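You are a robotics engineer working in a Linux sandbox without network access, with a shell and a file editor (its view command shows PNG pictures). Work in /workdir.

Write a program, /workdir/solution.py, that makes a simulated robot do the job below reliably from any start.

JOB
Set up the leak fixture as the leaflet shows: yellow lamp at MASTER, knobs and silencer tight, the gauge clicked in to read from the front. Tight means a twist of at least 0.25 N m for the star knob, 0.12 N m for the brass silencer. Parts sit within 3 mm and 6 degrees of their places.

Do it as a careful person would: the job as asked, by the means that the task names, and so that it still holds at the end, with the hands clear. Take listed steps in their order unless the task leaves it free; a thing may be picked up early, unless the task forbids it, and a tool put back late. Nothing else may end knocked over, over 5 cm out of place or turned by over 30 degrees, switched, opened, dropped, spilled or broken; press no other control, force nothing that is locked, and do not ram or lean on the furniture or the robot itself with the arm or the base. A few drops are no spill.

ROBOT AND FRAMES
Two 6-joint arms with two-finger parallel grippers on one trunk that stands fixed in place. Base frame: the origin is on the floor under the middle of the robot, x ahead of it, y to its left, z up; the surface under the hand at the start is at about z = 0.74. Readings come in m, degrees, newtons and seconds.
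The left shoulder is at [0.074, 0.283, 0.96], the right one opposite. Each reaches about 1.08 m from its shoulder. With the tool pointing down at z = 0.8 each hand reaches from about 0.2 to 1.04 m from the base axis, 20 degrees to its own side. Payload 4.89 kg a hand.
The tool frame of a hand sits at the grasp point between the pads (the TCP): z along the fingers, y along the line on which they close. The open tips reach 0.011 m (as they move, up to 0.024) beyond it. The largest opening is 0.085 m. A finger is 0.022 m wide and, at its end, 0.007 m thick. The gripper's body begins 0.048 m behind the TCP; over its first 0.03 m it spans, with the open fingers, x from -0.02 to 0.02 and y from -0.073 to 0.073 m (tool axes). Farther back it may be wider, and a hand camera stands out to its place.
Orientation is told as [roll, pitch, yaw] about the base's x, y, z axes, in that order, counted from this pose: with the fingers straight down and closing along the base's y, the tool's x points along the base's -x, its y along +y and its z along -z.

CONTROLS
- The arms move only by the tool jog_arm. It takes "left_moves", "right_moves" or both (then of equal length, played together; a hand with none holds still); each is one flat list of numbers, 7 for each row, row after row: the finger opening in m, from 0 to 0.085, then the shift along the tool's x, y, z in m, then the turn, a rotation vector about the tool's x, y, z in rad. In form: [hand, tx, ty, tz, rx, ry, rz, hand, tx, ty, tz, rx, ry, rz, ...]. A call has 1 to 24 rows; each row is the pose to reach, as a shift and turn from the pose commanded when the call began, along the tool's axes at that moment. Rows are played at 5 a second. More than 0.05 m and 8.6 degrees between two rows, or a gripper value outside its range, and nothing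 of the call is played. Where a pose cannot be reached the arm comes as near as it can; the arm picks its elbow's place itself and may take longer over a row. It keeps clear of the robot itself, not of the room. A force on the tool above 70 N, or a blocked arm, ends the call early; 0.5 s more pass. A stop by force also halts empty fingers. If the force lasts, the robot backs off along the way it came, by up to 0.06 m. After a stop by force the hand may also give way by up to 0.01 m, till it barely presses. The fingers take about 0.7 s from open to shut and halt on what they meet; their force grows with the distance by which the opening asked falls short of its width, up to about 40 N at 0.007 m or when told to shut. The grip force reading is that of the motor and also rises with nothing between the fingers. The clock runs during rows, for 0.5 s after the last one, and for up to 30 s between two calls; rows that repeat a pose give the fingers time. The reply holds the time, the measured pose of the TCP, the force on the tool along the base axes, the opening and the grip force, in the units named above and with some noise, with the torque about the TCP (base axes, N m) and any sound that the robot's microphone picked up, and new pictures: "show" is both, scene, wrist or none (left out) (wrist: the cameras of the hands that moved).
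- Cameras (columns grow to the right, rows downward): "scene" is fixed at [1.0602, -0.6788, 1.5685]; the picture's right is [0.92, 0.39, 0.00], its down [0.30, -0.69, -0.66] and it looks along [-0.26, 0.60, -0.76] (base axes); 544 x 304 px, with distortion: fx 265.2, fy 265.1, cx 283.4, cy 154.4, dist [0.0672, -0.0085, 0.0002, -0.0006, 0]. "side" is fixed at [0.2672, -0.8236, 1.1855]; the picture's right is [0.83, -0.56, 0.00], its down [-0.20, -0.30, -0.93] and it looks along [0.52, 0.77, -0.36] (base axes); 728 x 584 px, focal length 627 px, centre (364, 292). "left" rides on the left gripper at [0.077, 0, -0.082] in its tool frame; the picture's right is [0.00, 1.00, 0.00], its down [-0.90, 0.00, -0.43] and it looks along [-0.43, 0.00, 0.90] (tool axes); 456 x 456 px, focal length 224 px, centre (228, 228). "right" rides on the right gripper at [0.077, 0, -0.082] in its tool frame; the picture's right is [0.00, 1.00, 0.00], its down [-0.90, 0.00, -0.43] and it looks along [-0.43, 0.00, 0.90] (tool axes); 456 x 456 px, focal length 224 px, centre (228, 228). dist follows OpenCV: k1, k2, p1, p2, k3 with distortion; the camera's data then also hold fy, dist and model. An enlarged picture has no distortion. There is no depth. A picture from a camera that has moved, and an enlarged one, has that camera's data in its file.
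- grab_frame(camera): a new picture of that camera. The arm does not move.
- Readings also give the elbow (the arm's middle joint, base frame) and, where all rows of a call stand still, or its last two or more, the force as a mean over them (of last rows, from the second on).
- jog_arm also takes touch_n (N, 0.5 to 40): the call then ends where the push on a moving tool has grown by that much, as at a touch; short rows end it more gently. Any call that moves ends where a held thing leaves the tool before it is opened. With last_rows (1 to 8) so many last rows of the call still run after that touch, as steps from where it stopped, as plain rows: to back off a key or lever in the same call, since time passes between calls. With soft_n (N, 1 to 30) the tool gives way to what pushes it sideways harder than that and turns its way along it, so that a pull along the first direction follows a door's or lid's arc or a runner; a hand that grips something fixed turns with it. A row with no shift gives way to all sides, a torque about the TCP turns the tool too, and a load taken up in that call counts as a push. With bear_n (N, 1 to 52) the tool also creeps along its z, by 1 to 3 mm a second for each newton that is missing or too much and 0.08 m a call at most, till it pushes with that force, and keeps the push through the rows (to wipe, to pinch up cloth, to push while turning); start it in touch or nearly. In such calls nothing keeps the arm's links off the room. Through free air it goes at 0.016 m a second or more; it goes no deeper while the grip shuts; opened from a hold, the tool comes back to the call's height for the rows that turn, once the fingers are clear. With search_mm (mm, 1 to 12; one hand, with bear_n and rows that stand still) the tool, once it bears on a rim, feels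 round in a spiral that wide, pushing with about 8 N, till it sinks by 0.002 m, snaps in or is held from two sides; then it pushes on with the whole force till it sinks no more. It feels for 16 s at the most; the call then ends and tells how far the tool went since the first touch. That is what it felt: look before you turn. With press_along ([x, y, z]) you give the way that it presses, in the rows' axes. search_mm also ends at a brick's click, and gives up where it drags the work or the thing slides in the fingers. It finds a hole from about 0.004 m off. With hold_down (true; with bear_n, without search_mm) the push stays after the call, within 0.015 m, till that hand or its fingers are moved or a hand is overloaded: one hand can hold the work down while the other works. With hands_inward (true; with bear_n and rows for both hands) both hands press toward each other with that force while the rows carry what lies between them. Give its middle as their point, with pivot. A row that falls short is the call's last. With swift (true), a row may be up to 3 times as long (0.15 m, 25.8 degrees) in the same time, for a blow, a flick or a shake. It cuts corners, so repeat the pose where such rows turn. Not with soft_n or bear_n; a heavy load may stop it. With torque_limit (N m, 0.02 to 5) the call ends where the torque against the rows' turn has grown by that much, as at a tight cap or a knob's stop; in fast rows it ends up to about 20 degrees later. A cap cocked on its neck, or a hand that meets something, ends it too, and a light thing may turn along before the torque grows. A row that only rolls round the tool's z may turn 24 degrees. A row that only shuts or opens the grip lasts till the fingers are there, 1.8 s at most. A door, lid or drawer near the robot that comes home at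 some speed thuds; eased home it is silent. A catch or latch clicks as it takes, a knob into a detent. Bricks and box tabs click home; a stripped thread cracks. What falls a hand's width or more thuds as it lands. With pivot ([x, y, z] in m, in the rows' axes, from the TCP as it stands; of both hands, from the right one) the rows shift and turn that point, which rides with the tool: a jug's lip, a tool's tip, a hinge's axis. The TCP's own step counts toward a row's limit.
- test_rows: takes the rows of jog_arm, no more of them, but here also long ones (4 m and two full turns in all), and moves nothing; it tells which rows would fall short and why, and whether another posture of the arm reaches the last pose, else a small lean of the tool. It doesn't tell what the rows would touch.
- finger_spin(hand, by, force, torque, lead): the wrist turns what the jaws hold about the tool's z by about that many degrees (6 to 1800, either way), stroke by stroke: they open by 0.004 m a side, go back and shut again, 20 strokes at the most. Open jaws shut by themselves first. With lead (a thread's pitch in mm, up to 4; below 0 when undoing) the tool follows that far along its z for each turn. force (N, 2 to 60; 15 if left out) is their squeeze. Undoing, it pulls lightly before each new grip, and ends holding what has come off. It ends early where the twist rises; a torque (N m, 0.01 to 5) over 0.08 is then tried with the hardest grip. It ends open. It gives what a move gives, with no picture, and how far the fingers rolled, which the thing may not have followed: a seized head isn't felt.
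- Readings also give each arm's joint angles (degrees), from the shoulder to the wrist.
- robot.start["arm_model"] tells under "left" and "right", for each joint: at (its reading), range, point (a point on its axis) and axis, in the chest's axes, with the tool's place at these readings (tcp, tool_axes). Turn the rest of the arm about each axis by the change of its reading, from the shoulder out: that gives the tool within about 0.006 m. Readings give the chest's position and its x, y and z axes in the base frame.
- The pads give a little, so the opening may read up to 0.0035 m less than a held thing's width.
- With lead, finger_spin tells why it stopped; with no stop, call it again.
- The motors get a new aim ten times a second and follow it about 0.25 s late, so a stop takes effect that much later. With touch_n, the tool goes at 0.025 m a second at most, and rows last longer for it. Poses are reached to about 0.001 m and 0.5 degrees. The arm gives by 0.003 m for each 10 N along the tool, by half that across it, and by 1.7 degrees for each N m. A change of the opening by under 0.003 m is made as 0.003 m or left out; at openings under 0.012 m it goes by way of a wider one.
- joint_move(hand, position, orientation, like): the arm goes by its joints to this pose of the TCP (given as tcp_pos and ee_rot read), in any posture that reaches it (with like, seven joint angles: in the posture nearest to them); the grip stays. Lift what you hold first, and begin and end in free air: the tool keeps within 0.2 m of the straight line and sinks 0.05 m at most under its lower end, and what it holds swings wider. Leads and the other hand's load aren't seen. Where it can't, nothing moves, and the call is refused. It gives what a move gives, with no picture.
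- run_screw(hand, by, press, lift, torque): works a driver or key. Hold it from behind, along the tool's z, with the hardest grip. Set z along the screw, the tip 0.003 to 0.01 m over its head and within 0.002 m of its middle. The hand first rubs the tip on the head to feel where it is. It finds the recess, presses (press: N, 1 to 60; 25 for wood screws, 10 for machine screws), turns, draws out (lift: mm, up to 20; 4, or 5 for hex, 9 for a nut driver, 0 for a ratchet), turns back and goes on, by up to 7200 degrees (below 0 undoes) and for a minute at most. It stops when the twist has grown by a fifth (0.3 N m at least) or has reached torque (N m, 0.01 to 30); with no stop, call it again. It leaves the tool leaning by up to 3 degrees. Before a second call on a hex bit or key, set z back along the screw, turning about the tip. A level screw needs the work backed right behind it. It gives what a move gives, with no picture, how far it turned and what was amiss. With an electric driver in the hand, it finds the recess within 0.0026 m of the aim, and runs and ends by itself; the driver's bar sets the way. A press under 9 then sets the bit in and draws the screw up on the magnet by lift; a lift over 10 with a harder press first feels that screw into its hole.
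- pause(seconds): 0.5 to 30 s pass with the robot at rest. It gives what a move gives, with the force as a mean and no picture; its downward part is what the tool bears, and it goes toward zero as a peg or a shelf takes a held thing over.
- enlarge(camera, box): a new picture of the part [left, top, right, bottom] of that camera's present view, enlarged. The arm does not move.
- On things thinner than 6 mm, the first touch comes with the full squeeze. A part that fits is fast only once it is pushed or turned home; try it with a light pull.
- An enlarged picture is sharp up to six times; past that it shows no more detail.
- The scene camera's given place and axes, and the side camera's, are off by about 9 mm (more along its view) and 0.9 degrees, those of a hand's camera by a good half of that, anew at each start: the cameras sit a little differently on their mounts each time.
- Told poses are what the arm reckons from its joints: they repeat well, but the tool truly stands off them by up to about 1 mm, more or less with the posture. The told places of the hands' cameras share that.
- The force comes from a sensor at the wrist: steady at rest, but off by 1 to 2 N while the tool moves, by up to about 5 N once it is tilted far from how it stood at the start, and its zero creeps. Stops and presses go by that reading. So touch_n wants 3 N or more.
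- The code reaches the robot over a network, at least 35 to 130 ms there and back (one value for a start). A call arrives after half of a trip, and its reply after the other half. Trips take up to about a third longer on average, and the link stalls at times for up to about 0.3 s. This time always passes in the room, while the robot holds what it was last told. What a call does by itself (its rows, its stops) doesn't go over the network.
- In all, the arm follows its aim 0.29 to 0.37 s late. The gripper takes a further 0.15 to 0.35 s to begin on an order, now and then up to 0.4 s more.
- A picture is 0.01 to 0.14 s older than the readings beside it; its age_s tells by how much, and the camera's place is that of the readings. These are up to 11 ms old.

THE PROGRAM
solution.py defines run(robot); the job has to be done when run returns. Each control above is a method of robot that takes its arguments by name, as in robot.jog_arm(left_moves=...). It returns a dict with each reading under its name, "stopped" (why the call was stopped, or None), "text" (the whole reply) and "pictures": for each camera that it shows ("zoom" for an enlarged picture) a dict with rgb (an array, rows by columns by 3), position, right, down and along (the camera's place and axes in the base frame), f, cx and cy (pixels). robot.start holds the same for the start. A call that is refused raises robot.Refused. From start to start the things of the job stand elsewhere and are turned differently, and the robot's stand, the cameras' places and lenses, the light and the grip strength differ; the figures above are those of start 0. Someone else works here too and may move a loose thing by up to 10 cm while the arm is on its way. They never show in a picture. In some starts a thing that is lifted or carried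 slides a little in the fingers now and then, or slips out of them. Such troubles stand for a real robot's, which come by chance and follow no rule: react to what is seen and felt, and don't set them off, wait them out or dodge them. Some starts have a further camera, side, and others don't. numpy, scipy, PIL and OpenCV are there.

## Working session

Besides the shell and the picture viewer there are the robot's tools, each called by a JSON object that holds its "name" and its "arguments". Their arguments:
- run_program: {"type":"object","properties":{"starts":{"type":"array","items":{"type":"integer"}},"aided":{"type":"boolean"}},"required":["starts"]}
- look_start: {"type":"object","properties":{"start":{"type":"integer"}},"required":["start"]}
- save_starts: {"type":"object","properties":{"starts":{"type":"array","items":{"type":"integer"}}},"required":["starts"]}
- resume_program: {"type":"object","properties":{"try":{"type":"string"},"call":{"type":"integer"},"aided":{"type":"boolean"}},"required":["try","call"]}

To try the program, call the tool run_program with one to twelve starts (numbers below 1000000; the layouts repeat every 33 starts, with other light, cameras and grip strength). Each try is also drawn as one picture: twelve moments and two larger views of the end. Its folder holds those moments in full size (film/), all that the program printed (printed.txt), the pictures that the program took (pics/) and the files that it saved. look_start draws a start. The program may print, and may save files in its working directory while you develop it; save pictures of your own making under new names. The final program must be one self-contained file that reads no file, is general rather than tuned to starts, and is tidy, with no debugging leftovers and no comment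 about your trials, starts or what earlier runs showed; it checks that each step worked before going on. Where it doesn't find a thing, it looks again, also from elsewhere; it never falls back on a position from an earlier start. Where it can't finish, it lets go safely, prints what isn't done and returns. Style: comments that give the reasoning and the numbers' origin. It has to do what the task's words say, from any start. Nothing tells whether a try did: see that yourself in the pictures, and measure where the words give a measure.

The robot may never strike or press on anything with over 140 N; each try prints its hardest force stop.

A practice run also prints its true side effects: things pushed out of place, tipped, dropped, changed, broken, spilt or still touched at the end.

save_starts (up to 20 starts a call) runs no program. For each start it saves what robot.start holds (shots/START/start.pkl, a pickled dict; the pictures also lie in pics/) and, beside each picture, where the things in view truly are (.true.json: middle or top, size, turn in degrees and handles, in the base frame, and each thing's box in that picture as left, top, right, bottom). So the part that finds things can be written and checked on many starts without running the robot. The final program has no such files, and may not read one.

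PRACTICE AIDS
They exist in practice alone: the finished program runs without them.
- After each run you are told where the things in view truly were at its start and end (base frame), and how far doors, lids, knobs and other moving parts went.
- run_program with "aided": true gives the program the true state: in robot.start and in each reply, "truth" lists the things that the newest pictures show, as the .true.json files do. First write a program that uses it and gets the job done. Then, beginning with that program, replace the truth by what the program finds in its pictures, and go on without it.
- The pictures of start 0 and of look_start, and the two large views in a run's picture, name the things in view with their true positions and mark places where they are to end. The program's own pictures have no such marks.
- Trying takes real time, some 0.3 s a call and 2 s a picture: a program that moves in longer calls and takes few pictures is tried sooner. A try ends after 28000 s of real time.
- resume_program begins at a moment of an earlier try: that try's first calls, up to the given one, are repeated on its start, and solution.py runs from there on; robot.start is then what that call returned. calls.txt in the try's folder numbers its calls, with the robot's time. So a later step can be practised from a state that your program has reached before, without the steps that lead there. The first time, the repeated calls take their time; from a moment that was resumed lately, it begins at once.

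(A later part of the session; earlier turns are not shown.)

```bash
cd /workdir/dev && cat b_see.py c_shapes.py
```

```text
# ---------------------------------------------------------------- seeing: shapes fitted to edges

# Mixes of red, green and blue in which a thing is brighter than what lies round it, with the power to
# which the values are raised first. Blur widens bright things, and 1.45 puts their edges back where they
# belong; a power near 0 compares colours by their ratios, so that shade and shadows drop out.
CHANNELS = {'light': (.33, .34, .33, 1.45), 'dark': (-.33, -.34, -.33, 1.45), 'metal': (1, -1, 0, 1.45),
            'brass': (1, 0, -1, 1.45), 'pale': (0, 0, 1, 1), 'grey': (1, 0, 0, 1), 'warm': (1, 0, -1, .2),
            'red': (1, -1, 0, .5), 'blue': (-.5, -.5, 1, .2), 'black': (.8, -1, 0, .1)}
BENCH_COLOUR = np.array([0.61, 1, 0.82])

# The bench map: square cells over all that the hands can reach.
CELL, MAP_CORNER, MAP_SIZE = 2 * MM, np.array([0.38, -0.72]), (430, 720)
WHOLE_MAP = np.s_[0:MAP_SIZE[0], 0:MAP_SIZE[1]]
MAP_X, MAP_Y = MAP_CORNER[:, None, None] + CELL * np.indices(MAP_SIZE)


def cell_place(row, column):
    return MAP_CORNER + CELL * np.array([row, column])


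def cells(points):
    index = np.rint((np.asarray(points)[..., :2] - MAP_CORNER) / CELL).astype(int)
    return tuple(np.clip(index[..., k], 0, MAP_SIZE[k] - 1) for k in (0, 1))


def disc(radius, z, x=0.0, y=0.0, corners=36):
    angle = np.arange(corners) * 2 * np.pi / corners
    return np.stack([x + radius * np.cos(angle), y + radius * np.sin(angle), z + 0 * angle], 1) * MM


def turned(*profile, **where):
    """A convex turned body from (radius, height) pairs in mm."""
    return np.concatenate([disc(radius, z, **where) for radius, z in profile])


def box(xs, ys, zs):
    return np.array([(x, y, z) for x in xs for y in ys for z in zs], float) * MM


def hand_blocks(opening):
    """The gripper as convex blocks in the tool frame, measured on side views of it."""
    half, tip = opening / 2 / MM, tip_depth(opening) / MM
    blocks = [box((-20, 20), (-42, 42), (-115, -72)), box((-15, 15), (-24, 24), (-72, -48)),
              box((-55, 40), (-38, 38), (-250, -92)), box((60, 101), (-22, 22), (-128, -90))]
    for side in (-1, 1):
        def block(width, ys, zs):
            return box((-width / 2, width / 2), [side * y for y in ys], zs)
        blocks += [block(22, (half, half + 7), (tip - 38, tip)),
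                   block(16, (half + 7, half + 14), (tip - 42, tip - 6)),
                   np.r_[block(28, (half, half + 18), [tip - 39]), block(36, (half, half + 33), [tip - 47]),
                         block(40, (8, 66 + half / 6), [-85])]]
    return blocks


class View:
    """One picture of a hand's camera, with the hand's state when it was taken."""

    def __init__(self, picture, arm):
        self.arm, self.hand, self.opening = arm, arm.pose, arm.width
        self.rgb = picture['rgb'].astype(np.float32)
        self.focal = np.array([picture['f'], picture.get('fy', picture['f'])])
        self.centre = np.array([picture['cx'], picture['cy']])
        self.told = shift(*picture['position'])
        axes = np.array([picture['right'], picture['down'], picture['along']]).T
        self.told[:3, :3] = Rotation.from_matrix(axes).as_matrix()
        self.zoom = picture['f'] / 224
        self.layers = {}

    def camera(self):
        return self.told @ self.arm.mount

    def pixels(self, points):
        """Where points given in the camera's frame appear."""
        xy = points[..., :2] / np.maximum(points[..., 2:], 0.005)
        return self.centre + self.focal * xy

    def project(self, points):
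        return self.pixels(apply(inv(self.camera()), points))

    def from_above(self, image, height, area):
        """The image redrawn on the cells of the bench map, as if all it shows lay at this height."""
        to_camera = inv(self.camera()) @ shift(*cell_place(area[0].start, area[1].start), height)
        lens = np.array([[self.focal[0], 0, self.centre[0] - 0.5], [0, self.focal[1], self.centre[1] - 0.5], [0, 0, 1]])
        warp = lens @ (to_camera[:3, [1, 0, 3]] * [CELL, CELL, 1])
        rows, columns = (np.arange(part.stop - part.start) for part in area)
        ahead = warp[2, 0] * columns + warp[2, 1] * rows[:, None] + warp[2, 2] > 0.02
        flat = cv2.warpPerspective(image, warp, ahead.shape[::-1], flags=cv2.INTER_LINEAR | cv2.WARP_INVERSE_MAP)
        return flat * ahead

    def colour(self, name):
        """Mask of the unhidden pixels of one colour; the green bench sets white balance and exposure."""
        if 'colours' not in self.layers:
            red, green, blue = self.rgb.transpose(2, 0, 1)
            bench = (green > 1.25 * red) & (green > 1.05 * blue) & (green > 40)
            gain = BENCH_COLOUR / (np.median(self.rgb[bench], 0) if bench.mean() > 0.02 else 125 * BENCH_COLOUR)
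            hue, depth, light = cv2.cvtColor(np.float32(self.rgb * gain), cv2.COLOR_RGB2HSV).transpose(2, 0, 1)
            bench = (abs(hue - 152) < 30) & (depth > 0.22) & (light > 0.2)
            self.layers['colours'] = {
                'any': light >= 0, 'bench': bench,
                'blue': (abs(hue - 220) < 25) & (depth > 0.45),
                'red': (abs(wrap(hue - 3)) < 22) & (depth > 0.35),
                'gold': (abs(hue - 46) < 19) & (depth > 0.42) & (light > 0.3),
                'pale': ~bench & (depth < 0.42) & (light > 0.95),
                'black': ~bench & ((depth < 0.3) & (light < 0.95) | (light < 0.3))}
        return np.float32(self.layers['colours'][name]) * self.unhidden()

    def layer(self, channel):
        if channel not in self.layers:
            *mix, power = CHANNELS[channel]
            light = 128 / power * ((self.rgb + 8) / 128) ** power
            self.layers[channel] = cv2.GaussianBlur(light @ np.float32(mix), (0, 0), 0.7)
        return self.layers[channel]

    def unhidden(self):
        """Mask of the pixels that the hand itself does not cover."""
        if 'hand' not in self.layers:
            mask = np.ones(self.rgb.shape[:2], np.uint8)
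            for block in hand_blocks(self.opening)[:2] + hand_blocks(self.opening)[4:]:
                corners = np.clip(self.project(apply(self.hand, block)), -2e4, 2e4)
                cv2.fillConvexPoly(mask, cv2.convexHull(np.int32(corners)), 0)
            self.layers['hand'] = cv2.erode(mask, np.ones((2 * int(3 * self.zoom) + 1,) * 2, np.uint8))
        return self.layers['hand']

    def shows(self, pixels):
        return sample(self.unhidden(), pixels, cv2.INTER_NEAREST, cv2.BORDER_CONSTANT) > 0


def sample(image, pixels, how=cv2.INTER_LINEAR, border=cv2.BORDER_REPLICATE):
    """The image's values at these places (a pixel's middle lies at its index plus a half)."""
    shape = pixels.shape[:-1]
    grid = np.float32(np.clip(pixels, -3e4, 3e4) - 0.5).reshape(shape[0], -1, 2)
    return cv2.remap(image, grid, None, how, borderMode=border).reshape(shape + image.shape[2:])


def outline(view, pose, shape):
    """Points along the outline that a shape would show: (channel, points, outward normals).

    A shape is a list of (channel, convex pieces); the pieces of one entry make one patch of colour."""
    to_camera = inv(view.camera()) @ pose
    for channel, pieces in shape:
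        hulls = []
        for piece in pieces:
            if np.ptp(piece[:, 2]) == 0 and inv(to_camera)[2, 3] < piece[0, 2]:
                continue  # a flat face, seen from behind
            pixels = view.pixels(apply(to_camera, piece))
            order = cv2.convexHull(np.float32(pixels), returnPoints=False)[:, 0]
            side = np.roll(pixels[order], -1, 0) - pixels[order]
            length = np.linalg.norm(side, axis=1) + 1e-9
            hulls.append((piece[order], pixels[order], side[:, ::-1] * [1, -1] / length[:, None], length))
        for corners, pixels, normals, length in hulls:
            if apply(to_camera, corners)[:, 2].min() < 0.02 or length.sum() > 6000:
                continue
            run = np.r_[0, np.cumsum(length)]
            at = np.interp(np.arange(0.5, run[-1], 1.5 * view.zoom ** 0.8 + 0.5), run, np.arange(len(run)))
            index, part = at.astype(int), (at % 1)[:, None]
            points = corners[index] * (1 - part) + np.roll(corners, -1, 0)[index] * part
            seen = view.pixels(apply(to_camera, points))
            keep = view.shows(seen) if len(seen) else np.zeros(0, bool)
            for _, others, facing, _ in hulls:
                if others is not pixels:
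                    keep &= ((seen @ facing.T) - (others * facing).sum(1)).max(1) > 0.5
            if keep.any():
                yield channel, points[keep], normals[index][keep]


def find_edges(layer, pixels, normals, reach):
    """Where along each normal the layer falls most steeply, and how steeply."""
    offsets = np.arange(-reach - 1, reach + 1.01, 0.5)
    lines = pixels[:, None] + offsets[:, None] * normals[:, None]
    beside = normals[:, None, ::-1] * [0.8, -0.8]
    profile = sum(sample(layer, lines + k * beside, cv2.INTER_CUBIC) for k in (-1, 0, 1)) / 3
    fall = profile[:, :-2] - profile[:, 2:]
    best = np.argmax(fall[:, 1:-1], 1) + 1
    before, peak, after = (fall[np.arange(len(best)), best + k] for k in (-1, 0, 1))
    fraction = np.clip((before - after) / 2 / np.minimum(before - 2 * peak + after, -1e-6), -1, 1)
    return offsets[best + 1] + fraction / 2, peak * (peak >= np.maximum(before, after))


def fit_edges(views, shape, place, spread, reach):
    """Moves a shape till its outline lies on the pictures' edges.

    place(x) gives the shape's pose and sets whatever else the unknowns x stand for; spread is how far
    each unknown may be expected from 0, and reach how far off (m) the outline may lie at first. One more
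    unknown takes up the fraction of a pixel by which glare widens an outline all round.
    Returns x and the share of the outline that was found on an edge."""
    spread = np.array([*spread, 0.5])
    scaled, share = np.zeros(len(spread)), 0.0
    for scale in (1, 0.7, 0.45, 0.25, 0.12, 0):
        pose, matches, expected = place((scaled * spread)[:-1]), [], 0
        for view in views:
            found = []
            depth = max(apply(inv(view.camera()), pose[:3, 3])[2], 0.05)
            span = np.clip(max(scale * reach, 0.8 * MM) * view.focal[0] / depth, 1.5, 45)
            for channel, points, normals in outline(view, pose, shape):
                pixels = view.project(apply(pose, points))
                offset, steepness = find_edges(view.layer(channel), pixels, normals, span)
                good = steepness > max(2.5, 0.25 * np.percentile(steepness, 80))
                found.append((points[good], (pixels + offset[:, None] * normals)[good], normals[good]))
                expected += len(points)
            if found:
                matches.append((view, span / 5, *map(np.concatenate, zip(*found))))
        count = sum(len(match[2]) for match in matches)
        if count < 8:
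            return (scaled * spread)[:-1], 0.0
        weight = np.sqrt(count / 15 / len(matches))  # neighbouring edge points err alike: a picture counts as 15

        def misses(scaled):
            *x, glare = scaled * spread
            pose = place(np.array(x))
            return np.concatenate([(((view.project(apply(pose, points)) - edges) * normals).sum(1) + glare) / tolerance
                                   for view, tolerance, points, edges, normals in matches] + [weight * scaled])

        solution = least_squares(misses, scaled, loss=soft_loss(len(scaled)), max_nfev=6)
        scaled = solution.x
        share = np.sum(np.abs(solution.fun[:-len(scaled)]) < 2.5) / expected
    place((scaled * spread)[:-1])
    return (scaled * spread)[:-1], share


def soft_loss(priors):
    """Cauchy loss on the edges, so that wrong matches hardly pull; plain squares on the priors."""
    def loss(z):
        rho = np.array([np.log1p(z), 1 / (1 + z), 0 * z])
        rho[0, -priors:], rho[1, -priors:] = z[-priors:], 1
        return rho
    return loss


def fit_pose(views, shape, guess, spread, reach):
    """Fits a pose near the guess; spread is in mm and degrees about the guess's own axes (0: fixed)."""
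    spread = np.array(spread) * np.repeat([MM, np.pi / 180], 3)
    free = spread > 0

    def place(x):
        vector = np.zeros(6)
        vector[free] = x
        return guess @ twist(vector)

    x, share = fit_edges(views, shape, place, spread[free], reach)
    return place(x), share



# ---------------------------------------------------------------- the kit (mm, measured in close-ups)

def ring_pieces(count=24):
    section = [(24.4, 0.8), (25.2, 0), (28.7, 0), (29.5, 0.8), (29.5, 4.2), (28.7, 5), (25.2, 5), (24.4, 4.2)]
    cuts = np.stack([disc(radius, z, corners=2 * count) for radius, z in section], 1)
    return [np.concatenate([cuts[(2 * k + j) % (2 * count)] for j in range(3)]) for k in range(count)]


# Each part's frame lies in the middle of its underside. The gauge's x points to the top of its dial.
LOBES = [turned((5.8, 10.5), (5.8, 21.4), (3.2, 24), x=x, y=y, corners=16) for x, y, _ in disc(14, 0, corners=6) / MM]
LAMP_BODY, LENS = turned((18.5, 0), (18.5, 23), (17.6, 24)), ('pale', [disc(13.8, 23.5)])
BAR_BODY = box(range(-128, 129, 16), (-14, 14), (0, 14))
HEXAGON = apply(turn('z', 30), turned((11.6, 6), (11.6, 17.5), corners=6))
SHAPES = {
    'nest': [('warm', [turned((29, 6), (29, 18)), turned((23.7, 18), (23.7, 28.5), (22.8, 29.5))])],
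    'ring': [('red', ring_pieces())],
    'yellow lamp': [('warm', [LAMP_BODY]), LENS],
    'black lamp': [('black', [LAMP_BODY]), LENS],
    'bell': [('blue', [turned((29, 25), (29, 30))]), ('grey', [disc(8, 36)])],
    'bar': [('black', [BAR_BODY]), ('dark', [disc(5, 14, x=-112), disc(5, 14, x=112)])],
    'knob': [('red', LOBES + [turned((16.3, 10.5), (16.3, 21.4), (13.7, 24))])],
    'gauge': [('light', [disc(18.9, 42)]), ('black', [turned((21, 22), (21, 41), (20.2, 42))])],
    'silencer': [('warm', [turned((6, 0), (6, 6)), HEXAGON, turned((8.8, 17.5), (6, 37), (5, 38))])],
    'holder': [('light', [box((-60, 60), (-25, 25), (0, 20))])],
}

# The plate's frame lies in the middle of its top face, x to the back and y towards MASTER and GAUGE.
PLATE_TOP = BENCH + 22 * MM
PLATE = [('metal', [box((-50, 50), (-215, 215), [0])]),
         ('dark', [turned((4, 0), (3.8, 0.8), x=x, y=y, corners=16) for x in (-38, 38) for y in (-203, 203)]),
         ('brass', [box((-47.5, -33.5), (17, 73), [0]), turned((9, 0), (9, 22), y=175)])]
PLATE_BODY = [box((-50, 50), (-215, 215), (-22, 0)), box((50, 64), (-214, -196), (-22, -4)),  # with the hose's nipple
              disc(9, 22, y=175), disc(11, 12, y=-175),                                       # coupler and port
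              *[disc(radius, z, y=y) for radius, z in ((8, 53), (4, 74)) for y in (-112, 112)]]  # posts and studs

# The light strips on the open fingers' sides, in the tool frame, as far as they have dark all round them.
STRIPS = [('light', [box([11], (44 * side, 49.1 * side), (-26.7, 1)) for side in (-1, 1)])]

# width: between the pads; floor: lowest the finger tips may go, so that they clear what the part stands on or
# goes into; entry: how deep it goes onto or into its place; levels: where it may stand above the bench
# (on the seal rest, in the holder); corners: its symmetry, 0 for round.
Kind = namedtuple('Kind', 'width height floor entry levels corners')
KINDS = {
    'nest': Kind(58, 29.5, 8, 6, [0], 0),
    'ring': Kind(5, 5, 0.7, 11.5, [12, 0], 0),
    'yellow lamp': Kind(37, 26, 13, 11.5, [0], 0),
    'black lamp': Kind(37, 26, 13, 11.5, [0], 0),
    'bell': Kind(58, 36, 8, 21, [0], 0),
    'bar': Kind(28, 14, 1.5, 21, [0], 2),
    'knob': Kind(37, 24, 9, 6.5, [0], 6),
    'gauge': Kind(42, 42, 21, 14, [6, 0], 0),
    'silencer': Kind(22, 38, 7.5, 5.5, [14, 0], 6),
}

# The leaflet's steps: what goes where (y and z on the plate). Each height is that of the stack below it.
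STEPS = [('nest', 45, -6), ('nest', -45, -6), ('ring', -45, 12), ('ring', 45, 12),
         ('yellow lamp', 45, 12), ('black lamp', -45, 12), ('bell', 45, 17), ('bell', -45, 17),
         ('bar', 0, 53), ('knob', 112, 67), ('knob', -112, 67), ('gauge', 175, 8), ('silencer', -175, 6)]

# Pitch (mm) and the twist aimed at (N m): half as much again as is asked, since the reading is noisy.
THREADS = {'knob': (1.25, 0.40), 'silencer': (1.25, 0.20)}
```

```bash
cd /workdir/dev && cat d_find.py e_plan.py
```

```text
# ---------------------------------------------------------------- finding things by their colours

def band(inner, outer):
    return lambda x, y: (np.hypot(x, y) >= inner) & (np.hypot(x, y) <= outer)


def frame(length, width, inner=None):
    """A rectangle, or only the rim that lies more than `inner` outside of it (10 mm wide)."""
    def inside(x, y, grow):
        return (abs(x) <= length / 2 + grow) & (abs(y) <= width / 2 + grow)
    return lambda x, y: inside(x, y, 0) if inner is None else inside(x, y, inner + 10) & ~inside(x, y, inner)


# What each thing looks like from above: (colour, height over the bench in mm, zone, share of the zone
# that has this colour). A share below 0 stands for the part of the zone that has any other colour.
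LOOKS = {
    'plate': [('bench', 22, frame(96, 426), -0.95), ('pale', 22, frame(96, 426), 0.6),
              ('bench', 10, frame(100, 430, 10), 0.8), ('gold', 22, lambda x, y: frame(22, 56)(x + 40, y - 45), 0.3)],
    'holder': [('bench', 20, frame(116, 46), -0.95), ('pale', 20, frame(116, 46), 0.6),
               ('bench', 10, frame(120, 50, 5), 0.7)],
    'bar': [('black', 12, frame(250, 22), 0.9), ('black', 7, frame(256, 28, 5), -0.9)],
    'bell': [('blue', 29, band(11, 26), 0.9), ('blue', 29, band(33, 39), -0.9)],
    'nest': [('pale', 22, band(0, 26), 0.9), ('pale', 18, band(35, 41), -0.85)],
    'ring': [('red', 14, band(25, 29.5), 0.7), ('red', 14, band(0, 18), -0.95)],
    'knob': [('red', 21, band(0, 15), 0.95), ('red', 21, band(25, 31), -0.9)],
    'yellow lamp': [('gold', 20, band(14, 19), 0.7), ('pale', 25, band(4, 11), 0.7), ('gold', 15, band(27, 33), -0.9)],
    'black lamp': [('black', 22, band(15, 19), 0.6), ('pale', 25, band(4, 11), 0.7), ('black', 15, band(27, 33), -0.8)],
    'gauge': [('pale', 45, band(0, 16), 0.8), ('black', 35, band(19, 25), 0.3), ('pale', 40, band(20, 24), -0.6)],
    'silencer': [('gold', 24, band(0, 8), 0.7), ('gold', 24, band(24, 30), -0.9)],
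}
LIKELY = 0.6  # a thing in plain view scores about 1, the bare bench 0
YAWS = {'plate': range(-12, 13, 2), 'holder': range(0, 180, 10), 'bar': range(0, 180, 4)}


def likeness(views, name, area):
    """How well the thing's looks fit at each cell of the area (0 to about 1), and at which yaw."""
    layers = [[sum(view.from_above(view.colour(which), BENCH + height * MM, area) for view in views)
               for which in (colour, 'any')] for colour, height, _, _ in LOOKS[name]]
    reach = {'plate': 120, 'bar': 74, 'holder': 42}.get(name, 21)
    x, y = np.mgrid[-reach:reach + 1, -reach:reach + 1] * CELL / MM
    scores, yaws = [], YAWS.get(name, [0])
    for yaw in yaws:
        cos, sin = np.cos(np.radians(yaw)), np.sin(np.radians(yaw))
        score = 1
        for (_, _, zone, share), (coloured, seen) in zip(LOOKS[name], layers):
            kernel = np.float32(zone(x * cos + y * sin, y * cos - x * sin))
            hits = (coloured if share > 0 else seen - coloured) / np.maximum(seen, 0.5)
            hits, seen = (cv2.filter2D(image, -1, kernel / kernel.sum(), borderType=cv2.BORDER_CONSTANT)
                          for image in (hits, np.minimum(seen, 1)))
            ratio = hits / np.maximum(seen, 0.7) / abs(share)
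            score = score * np.minimum(ratio, 0.8 + 0.2 * ratio)
        scores.append(score)
    return np.max(scores, 0), np.array(yaws)[np.argmax(scores, 0)]


def area_round(point, radius):
    (top, bottom), (left, right) = cells([point[:2] - radius, point[:2] + radius])
    return np.s_[top:bottom + 1, left:right + 1]


def paint(image, points, value, grow=0.0):
    """Fills the cells under a convex body, and `grow` beyond it."""
    corners = cv2.convexHull(np.int32((points[:, 1::-1] - MAP_CORNER[::-1]) / CELL * 8))
    cv2.fillConvexPoly(image, corners, value, shift=3)
    if grow:
        cv2.polylines(image, [corners], True, value, int(2 * grow / CELL), shift=3)


def widened(image, radius):
    size = 2 * int(round(radius / CELL)) + 1
    return cv2.dilate(image, cv2.getStructuringElement(cv2.MORPH_ELLIPSE, (size, size)))


class Thing:
    def __init__(self, name, pose):
        self.name, self.pose, self.loose = name, pose, True

    def pieces(self):
        return [apply(self.pose, piece) for _, pieces in SHAPES[self.name] for piece in pieces]

    def points(self):
        return np.concatenate(self.pieces())

    def middle(self):
        return apply(self.pose, [0, 0, KINDS[self.name].height * MM / 2 if self.name in KINDS else 0])

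    def radius(self):
        return np.linalg.norm(self.points() - self.middle(), axis=1).max()


class Bench:
    """Where everything is: the plate, the parts, and the heights of whatever else stands on the bench."""

    MARGINS = (2 * MM, 5 * MM, 9 * MM, 14 * MM)

    def __init__(self, views, plate):
        self.plate, self.things = [apply(plate, piece) for piece in PLATE_BODY], []
        # A column is solid up to the first level at which some camera sees the green bench through it.
        levels = np.array([2, 7, 13, 21, 31, 44, 60, 80, 105, 135, 170, 215, 270]) * MM
        self.clutter, solid = np.zeros(MAP_SIZE, np.float32), np.ones(MAP_SIZE, bool)
        greens = [cv2.erode(view.colour('bench'), np.ones((2, 2))) for view in views]
        for level, above in zip(levels, levels[1:]):
            for view, green in zip(views, greens):
                solid &= view.from_above(green, BENCH + level, WHOLE_MAP) < 0.9
            self.clutter[solid] = above
        top = np.zeros(MAP_SIZE, np.uint8)
        cv2.fillConvexPoly(top, cv2.convexHull(cv2.findNonZero(
            cv2.erode(np.uint8(self.clutter == 0), np.ones((15, 15))))), 1)
        self.clutter *= widened(top, 0.014)
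        self.explain(self.plate[0], 0)
        # The box, the bin and the leaflet are both tall and wide; no part is looked for on them.
        bulky = widened(1 - widened(np.uint8(self.clutter < 0.07), 0.04), 0.04)
        self.open = (1 - widened(1 - top, 0.03)) & (1 - bulky) & (np.hypot(MAP_X - 0.06, abs(MAP_Y) - 0.42) < 1.06)
        self.mistakes = []  # (name, place) of likenesses that a close look has shown to be something else

    def explain(self, points, level):
        """Takes a known thing, with the strip of bench that it hides, out of the clutter."""
        cap = np.ones(MAP_SIZE, np.float32)
        paint(cap, points, level, 0.014)
        np.minimum(self.clutter, cap, out=self.clutter)

    def search(self, views, name, part=None, radius=0.12):
        """The likeliest place for one more thing of this name, or for a known part that has moved by up to the
        radius, and how likely it is."""
        free, area = self.open.copy(), WHOLE_MAP
        if part:
            x, y, _ = part.middle()
            free &= np.hypot(MAP_X - x, MAP_Y - y) < radius
            area = area_round(part.middle(), radius + part.radius() + 0.02)
        for piece in self.plate[:2]:
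            paint(free, piece, 0, 4 * MM)
        for thing in self.things:
            if thing is not part and {thing.name, name} not in ({'holder', 'gauge'}, {'holder', 'silencer'}):
                paint(free, thing.points(), 0, 0.015 if thing.name == name else 4 * MM)
        for mistaken, place in self.mistakes:
            if mistaken == name:
                free[area_round(place, 0.015)] = 0
        score, yaws = likeness(views, name, area)
        score *= free[area]
        row, column = np.unravel_index(score.argmax(), score.shape)
        level = KINDS[name].levels[0] * MM if name in KINDS else 0
        place = cell_place(row + area[0].start, column + area[1].start)
        return shift(*place, BENCH + level) @ turn('z', yaws[row, column]), score[row, column]

    def refresh(self, view):
        """Follows the loose things that are no longer where this picture should show them."""
        for thing in self.things:
            if thing.loose and view.shows(view.project(thing.points())).mean() > 0.7:
                there = self.search([view], thing.name, thing, 0.01)[1]
                pose, score = self.search([view], thing.name, thing) if there < 0.4 else (None, 0)
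                if score > max(LIKELY, 2 * there):
                    note('moved', thing.name, thing.pose[:3, 3], pose[:3, 3], there, score)
                    thing.pose = pose

    def add(self, name, pose):
        self.things.append(Thing(name, pose))
        points = apply(pose, disc(18, 0)) if name == 'silencer' else self.things[-1].points()  # it may be lying
        self.explain(points, pose[2, 3] - BENCH if name == 'ring' else 0)

    def heights(self, without=None):
        """Height maps of all but one part, widened by each of the margins."""
        pieces = self.plate + [piece for thing in self.things if thing is not without for piece in thing.pieces()]
        heights = np.full(MAP_SIZE, BENCH, np.float32)
        for piece in sorted(pieces, key=lambda piece: piece[:, 2].max()):
            paint(heights, piece, piece[:, 2].max())
        return [widened(np.maximum(heights, self.clutter + BENCH), margin) for margin in self.MARGINS]

    def free_spot(self, part):
        """The roomiest place within easy reach of both hands."""
        taken = np.uint8(self.heights(part)[0] > BENCH + 3 * MM)
        if part.name == 'bar':
            taken = cv2.dilate(taken, np.ones((1, int(0.23 / CELL))))
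        room = cv2.distanceTransform(1 - taken, cv2.DIST_L2, 5) * CELL
        score = np.minimum(room, 0.1) - 0.15 * np.hypot(MAP_X - 0.66, MAP_Y)
        score[(MAP_X < 0.52) | (np.hypot(MAP_X - 0.06, abs(MAP_Y) + 0.42) > 0.87)] = -1
        return shift(*cell_place(*np.unravel_index(score.argmax(), MAP_SIZE)), BENCH)


# ---------------------------------------------------------------- measuring by outlines

def fit_plate_and_mount(arm, views, guess):
    """Sets how the arm's camera truly sits and where the plate is. Returns the share of its outline found.

    Errors of the mount turn with the hand while the plate stays, so views from all round tell the two apart.
    The fingers then fix the camera's place exactly, and it is left only to turn about them."""
    bare = copy(views[-1])
    bare.layers = {'hand': np.ones(bare.rgb.shape[:2], np.uint8)}
    for leeway, reach in ((0.005, 0.02), (1e-6, 0.004)):  # the mounts are off by about 5 mm and half a degree
        mount = arm.mount
        pivot = shift(*apply(inv(CAMERA @ mount), np.concatenate(STRIPS[0][1]).mean(0)))

        def plate(x):
            arm.mount = mount @ pivot @ twist(x[4:]) @ inv(pivot)
            return guess @ twist([*x[:3], 0, 0, x[3]])

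        def fingers(x):
            arm.mount = mount @ shift(*x)
            return bare.hand

        x, share = fit_edges(views, PLATE, plate, [0.01, 0.01, min(1e-8 / leeway, MM), 0.02] + [leeway] * 3 + [0.01] * 3, reach)
        guess = arm.plate = plate(x)
        mount = arm.mount
        note('fingers', *fit_edges([bare], STRIPS, fingers, [0.002] * 3, 0.0025))
        for view in views:
            view.layers.pop('hand', None)
    return share


SURE = 0.45  # a true fit finds more of its outline than this


def lying(place, yaw, kind):
    """The pose of a part that lies on its side with its middle over the place."""
    return shift(*place[:2], BENCH + kind.width * MM / 2) @ turn('z', yaw) @ turn('y', 90) @ shift(z=-kind.height * MM / 2)


def best_fit(view, name, guesses, spread, reach=0.006):
    """Fits from each guess, and the best of them once more."""
    pose, _ = max((fit_pose([view], SHAPES[name], guess, spread, reach) for guess in guesses), key=lambda fit: fit[1])
    return fit_pose([view], SHAPES[name], pose, spread, reach / 2)


def spun(pose, kind):
    """A six-cornered outline is only found from a guess that is turned nearly right."""
    return [pose @ turn('z', yaw) for yaw in ((0, 20, 40) if kind.corners == 6 else [0])]


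def resting_pose(view, part):
    """How a loose part stands or lies near where it is thought to be, and the share of its outline found."""
    kind, (x, y, _) = KINDS[part.name], part.middle()
    yaw = yaw_of(part.pose) if part.name == 'bar' else 0
    guesses = [pose for level in kind.levels for pose in spun(shift(x, y, BENCH + level * MM) @ turn('z', yaw), kind)]
    pose, share = best_fit(view, part.name, guesses, (5, 5, 0, 0, 0, 10 * bool(kind.corners)))
    if share < 0.7 and part.name not in ('ring', 'bar'):
        guesses = [lying((x, y), yaw, kind) for yaw in range(0, 360, 30)]
        fallen, fallen_share = best_fit(view, part.name, guesses, (0, 8, 8, 20, 0, 0), 0.01)
        if kind.corners:
            _, fallen_share = best_fit(view, part.name, spun(fallen, kind), (0, 1, 1, 2, 0, 10), 0.003)
        if fallen_share > share + 0.1:
            return fallen, fallen_share
    return (with_dial(view, pose) if part.name == 'gauge' else pose), share


def slid_on_bench(view, part):
    """The part's pose measured anew, if it has only been shifted and turned a little about the upright."""
    middle = shift(*part.middle())

    def place(x):
        return middle @ twist([x[0], x[1], 0, 0, 0, x[2]]) @ inv(middle) @ part.pose

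    turns = KINDS[part.name].corners or lean_of(part.pose) > 30
    x, share = fit_edges([view], SHAPES[part.name], place, [0.002, 0.002, 0.03 if turns else 1e-6], 0.004)
    return place(x), share


def with_dial(view, pose):
    """The gauge's pose turned to its dial. The red needle rests on 0, 135 degrees to the left of the top."""
    rays = np.stack([disc(radius, 42, corners=360) for radius in np.arange(7, 15, 0.5)])
    redness = sample(view.layer('red'), view.project(apply(pose, rays))).mean(0)
    return pose @ turn('z', np.argmax(sum(np.roll(redness, k) for k in range(-2, 3))) - 135)

# ---------------------------------------------------------------- choosing grips

GAP = 10 * MM  # how much wider than the part the fingers open
SPINS = np.arange(0, 360, 6)
SPUN = np.stack([turn('z', spin) for spin in SPINS])

Hold = namedtuple('Hold', 'pose width cost')  # the hand's pose in the part's frame
Leg = namedtuple('Leg', 'cost arm grip width stop')


def holds(name, upright=True):
    """The ways to hold a part; each may also be spun about the part's axis."""
    kind, found = KINDS[name], []

    def add(frame, point, tilt, aside, width, cost):
        pose = frame @ hand_pose(np.array(point) * MM, 0, tilt) @ shift(x=-aside * MM, z=-tip_depth(width * MM))
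        found.append(Hold(pose, width * MM, cost))

    # A tilted hand reaches farther. Its pads (22 mm wide) are set off towards their low corner, where
    # they cover more of the part. The soft ring goes oval between the pads, so it is held by its wall.
    tilts = {'ring': (0, 8, -8, 15, -15), 'bar': (0, 15, -15, 25, -25, -35, -45)}
    places = {'ring': [(0, 27), (0, -27)], 'bar': [(x, 0) for x in (0, 30, -30, 60, -60)]}
    for tilt in tilts.get(name, (0, 10, -10, 20, -20, 30, -30, -40)):
        aside = np.clip(0.3 * tilt, -6, 6)
        for x, y in places.get(name, [(0, 0)]):
            z = kind.floor + (11 - abs(aside)) * abs(np.sin(np.radians(tilt)))
            add(np.eye(4), (x, y, z), tilt, aside, kind.width, abs(tilt) / (5 if name == 'ring' else 15) + abs(x) / 20)
    if not upright:
        # Gripped half way between top and side, a part can be stood up with the hand staying above the bench.
        for tilt in (37, 45, -45, -53):
            add(np.eye(4), (0, 0, kind.floor + 3.5), tilt, 0, kind.width, 3)
        if name == 'silencer':  # end to end, to get it away from a wall
            for tilt in (0, 20, -20):
                add(shift(z=kind.height * MM / 2) @ turn('x', 90), (0, 0, -7), tilt, 0, kind.height, 3 + abs(tilt) / 20)
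    return found


@cache
def hand_points(*openings):
    """Points all over the gripper at these openings. All but the fingers count 3 mm longer, to keep clear."""
    points = []
    for opening in openings:
        for number, block in enumerate(hand_blocks(opening)):
            block = block + [0, 0, 0 if number in (4, 5, 7, 8) else 3 * MM]
            for a, b in combinations(block, 2):
                points.append(np.linspace(a, b, int(np.linalg.norm(b - a) / 0.009) + 2))
    points = np.concatenate(points)
    size = np.where(points[:, 2:] > -0.03, 0.002, 0.009)
    return points[np.unique(np.rint(points / size) + 1000 * (size > 0.002), axis=0, return_index=True)[1]]


def hand_costs(arm, frame, hold, maps, lift=0.04):
    """For each spin, how awkward the hold is on a part at this frame: infinite where it can't be done."""
    poses = frame @ SPUN @ hold.pose
    stretch, roll = arm.posture(raised(poses, lift))
    costs = hold.cost + np.abs(roll) / 180 + np.maximum(stretch - 0.785, 0) / 0.015
    usable = ((stretch < arm.STRETCH) & (np.abs(roll) < arm.ROLL - 4) & (poses[:, 1, 3] * arm.sign > -0.25)
              & (poses[:, 2, 2] < -0.55) & (np.abs(poses[:, 2, 1]) < 0.2))
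    costs[~usable] = np.inf
    points = hand_points(hold.width, hold.width + GAP) @ poses[usable, :3, :3].transpose(0, 2, 1) + poses[usable, None, :3, 3]
    under = cells(points)
    for heights, cost in zip(maps, (np.inf, 4, 1.5, 0.7)):
        costs[usable] += np.where((heights[under] > points[..., 2]).any(1), cost, 0)
    return costs


def sweep(costs, degrees):
    """The worst cost met in a clockwise turn by so many degrees from each spin."""
    return np.max([np.roll(costs, k) for k in range(degrees // 6 + 1)], 0)


def seat_costs(arm, name, place, hold, maps):
    """As hand_costs, for the part going into its place on the plate."""
    entry = KINDS[name].entry * MM
    if name in THREADS:  # it is turned on by 60 degrees before the hand lets go
        return sweep(hand_costs(arm, raised(arm.plate @ place, entry), hold, maps, 0.02), 60)
    if name == 'ring':  # the inner finger stops on the collar
        return hand_costs(arm, raised(arm.plate @ place, entry), hold, maps, 0.015)
    return hand_costs(arm, arm.plate @ place, hold, maps, entry + 0.008)


def turn_costs(name, final):
    """What it costs to set a part down turned by each spin against the frame of its place."""
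    if name == 'bar':
        return np.where(SPINS % 180 == 0, 0, np.inf)
    return np.abs(wrap(SPINS)) / 20 + 3 * (SPINS > 0) if name == 'gauge' and final else np.zeros(len(SPINS))


def plan(bench, part, place, arms):
    """The first leg of the easiest way to the place: straight there (stop is None), or by way of a stop on
    the bench, where the other hand takes over or a fallen part is gripped anew."""
    maps, spot, upright = bench.heights(part), bench.free_spot(part), lean_of(part.pose) < 30
    stops = [None, spot @ turn('z', 90)]
    if not upright:
        stops += [lying(spot[:3, 3], yaw, KINDS[part.name]) for yaw in range(0, 360, 90)]
    ways = [(arm, hold) for arm in arms for hold in holds(part.name, upright)]
    tables = [np.array([seat_costs(arm, part.name, place, hold, maps) if frame is None else
                        hand_costs(arm, frame, hold, maps) for arm, hold in ways]) for frame in stops + [part.pose]]
    index = np.arange(len(SPINS))
    legs = [Leg(0, None, None, None, None)]
    for table in tables[1:]:
        options = []
        for stop, there, rest in zip(stops, tables, legs):
            total = (table + turn_costs(part.name, False))[:, :, None] + there[:, None, :]
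            total += turn_costs(part.name, stop is None)[index - index[:, None]]
            way, spin, _ = np.unravel_index(total.argmin(), total.shape)
            arm, hold = ways[way]
            options.append(Leg(total.min() + 6 + rest.cost, arm, SPUN[spin] @ hold.pose, hold.width, stop))
        legs.append(min(options, key=lambda leg: leg.cost))
    return legs[-1]


def plan_turning(bench, part, place, arms):
    """The arm, hold, first spin and length of the longest stroke with which a seated part can be turned."""
    maps, options = bench.heights(part), []
    for arm in arms:
        for hold in holds(part.name):
            costs = hand_costs(arm, arm.plate @ place, hold, maps)
            for degrees in range(12, 169, 12):
                worst = sweep(costs, degrees)
                options.append((worst.min() + 900 / degrees, arm, hold, SPINS[worst.argmin()], degrees))
    cost, *best = min(options, key=lambda option: option[0])
    if cost == np.inf:
        raise Trouble('there is no room to turn it')
    return best
```

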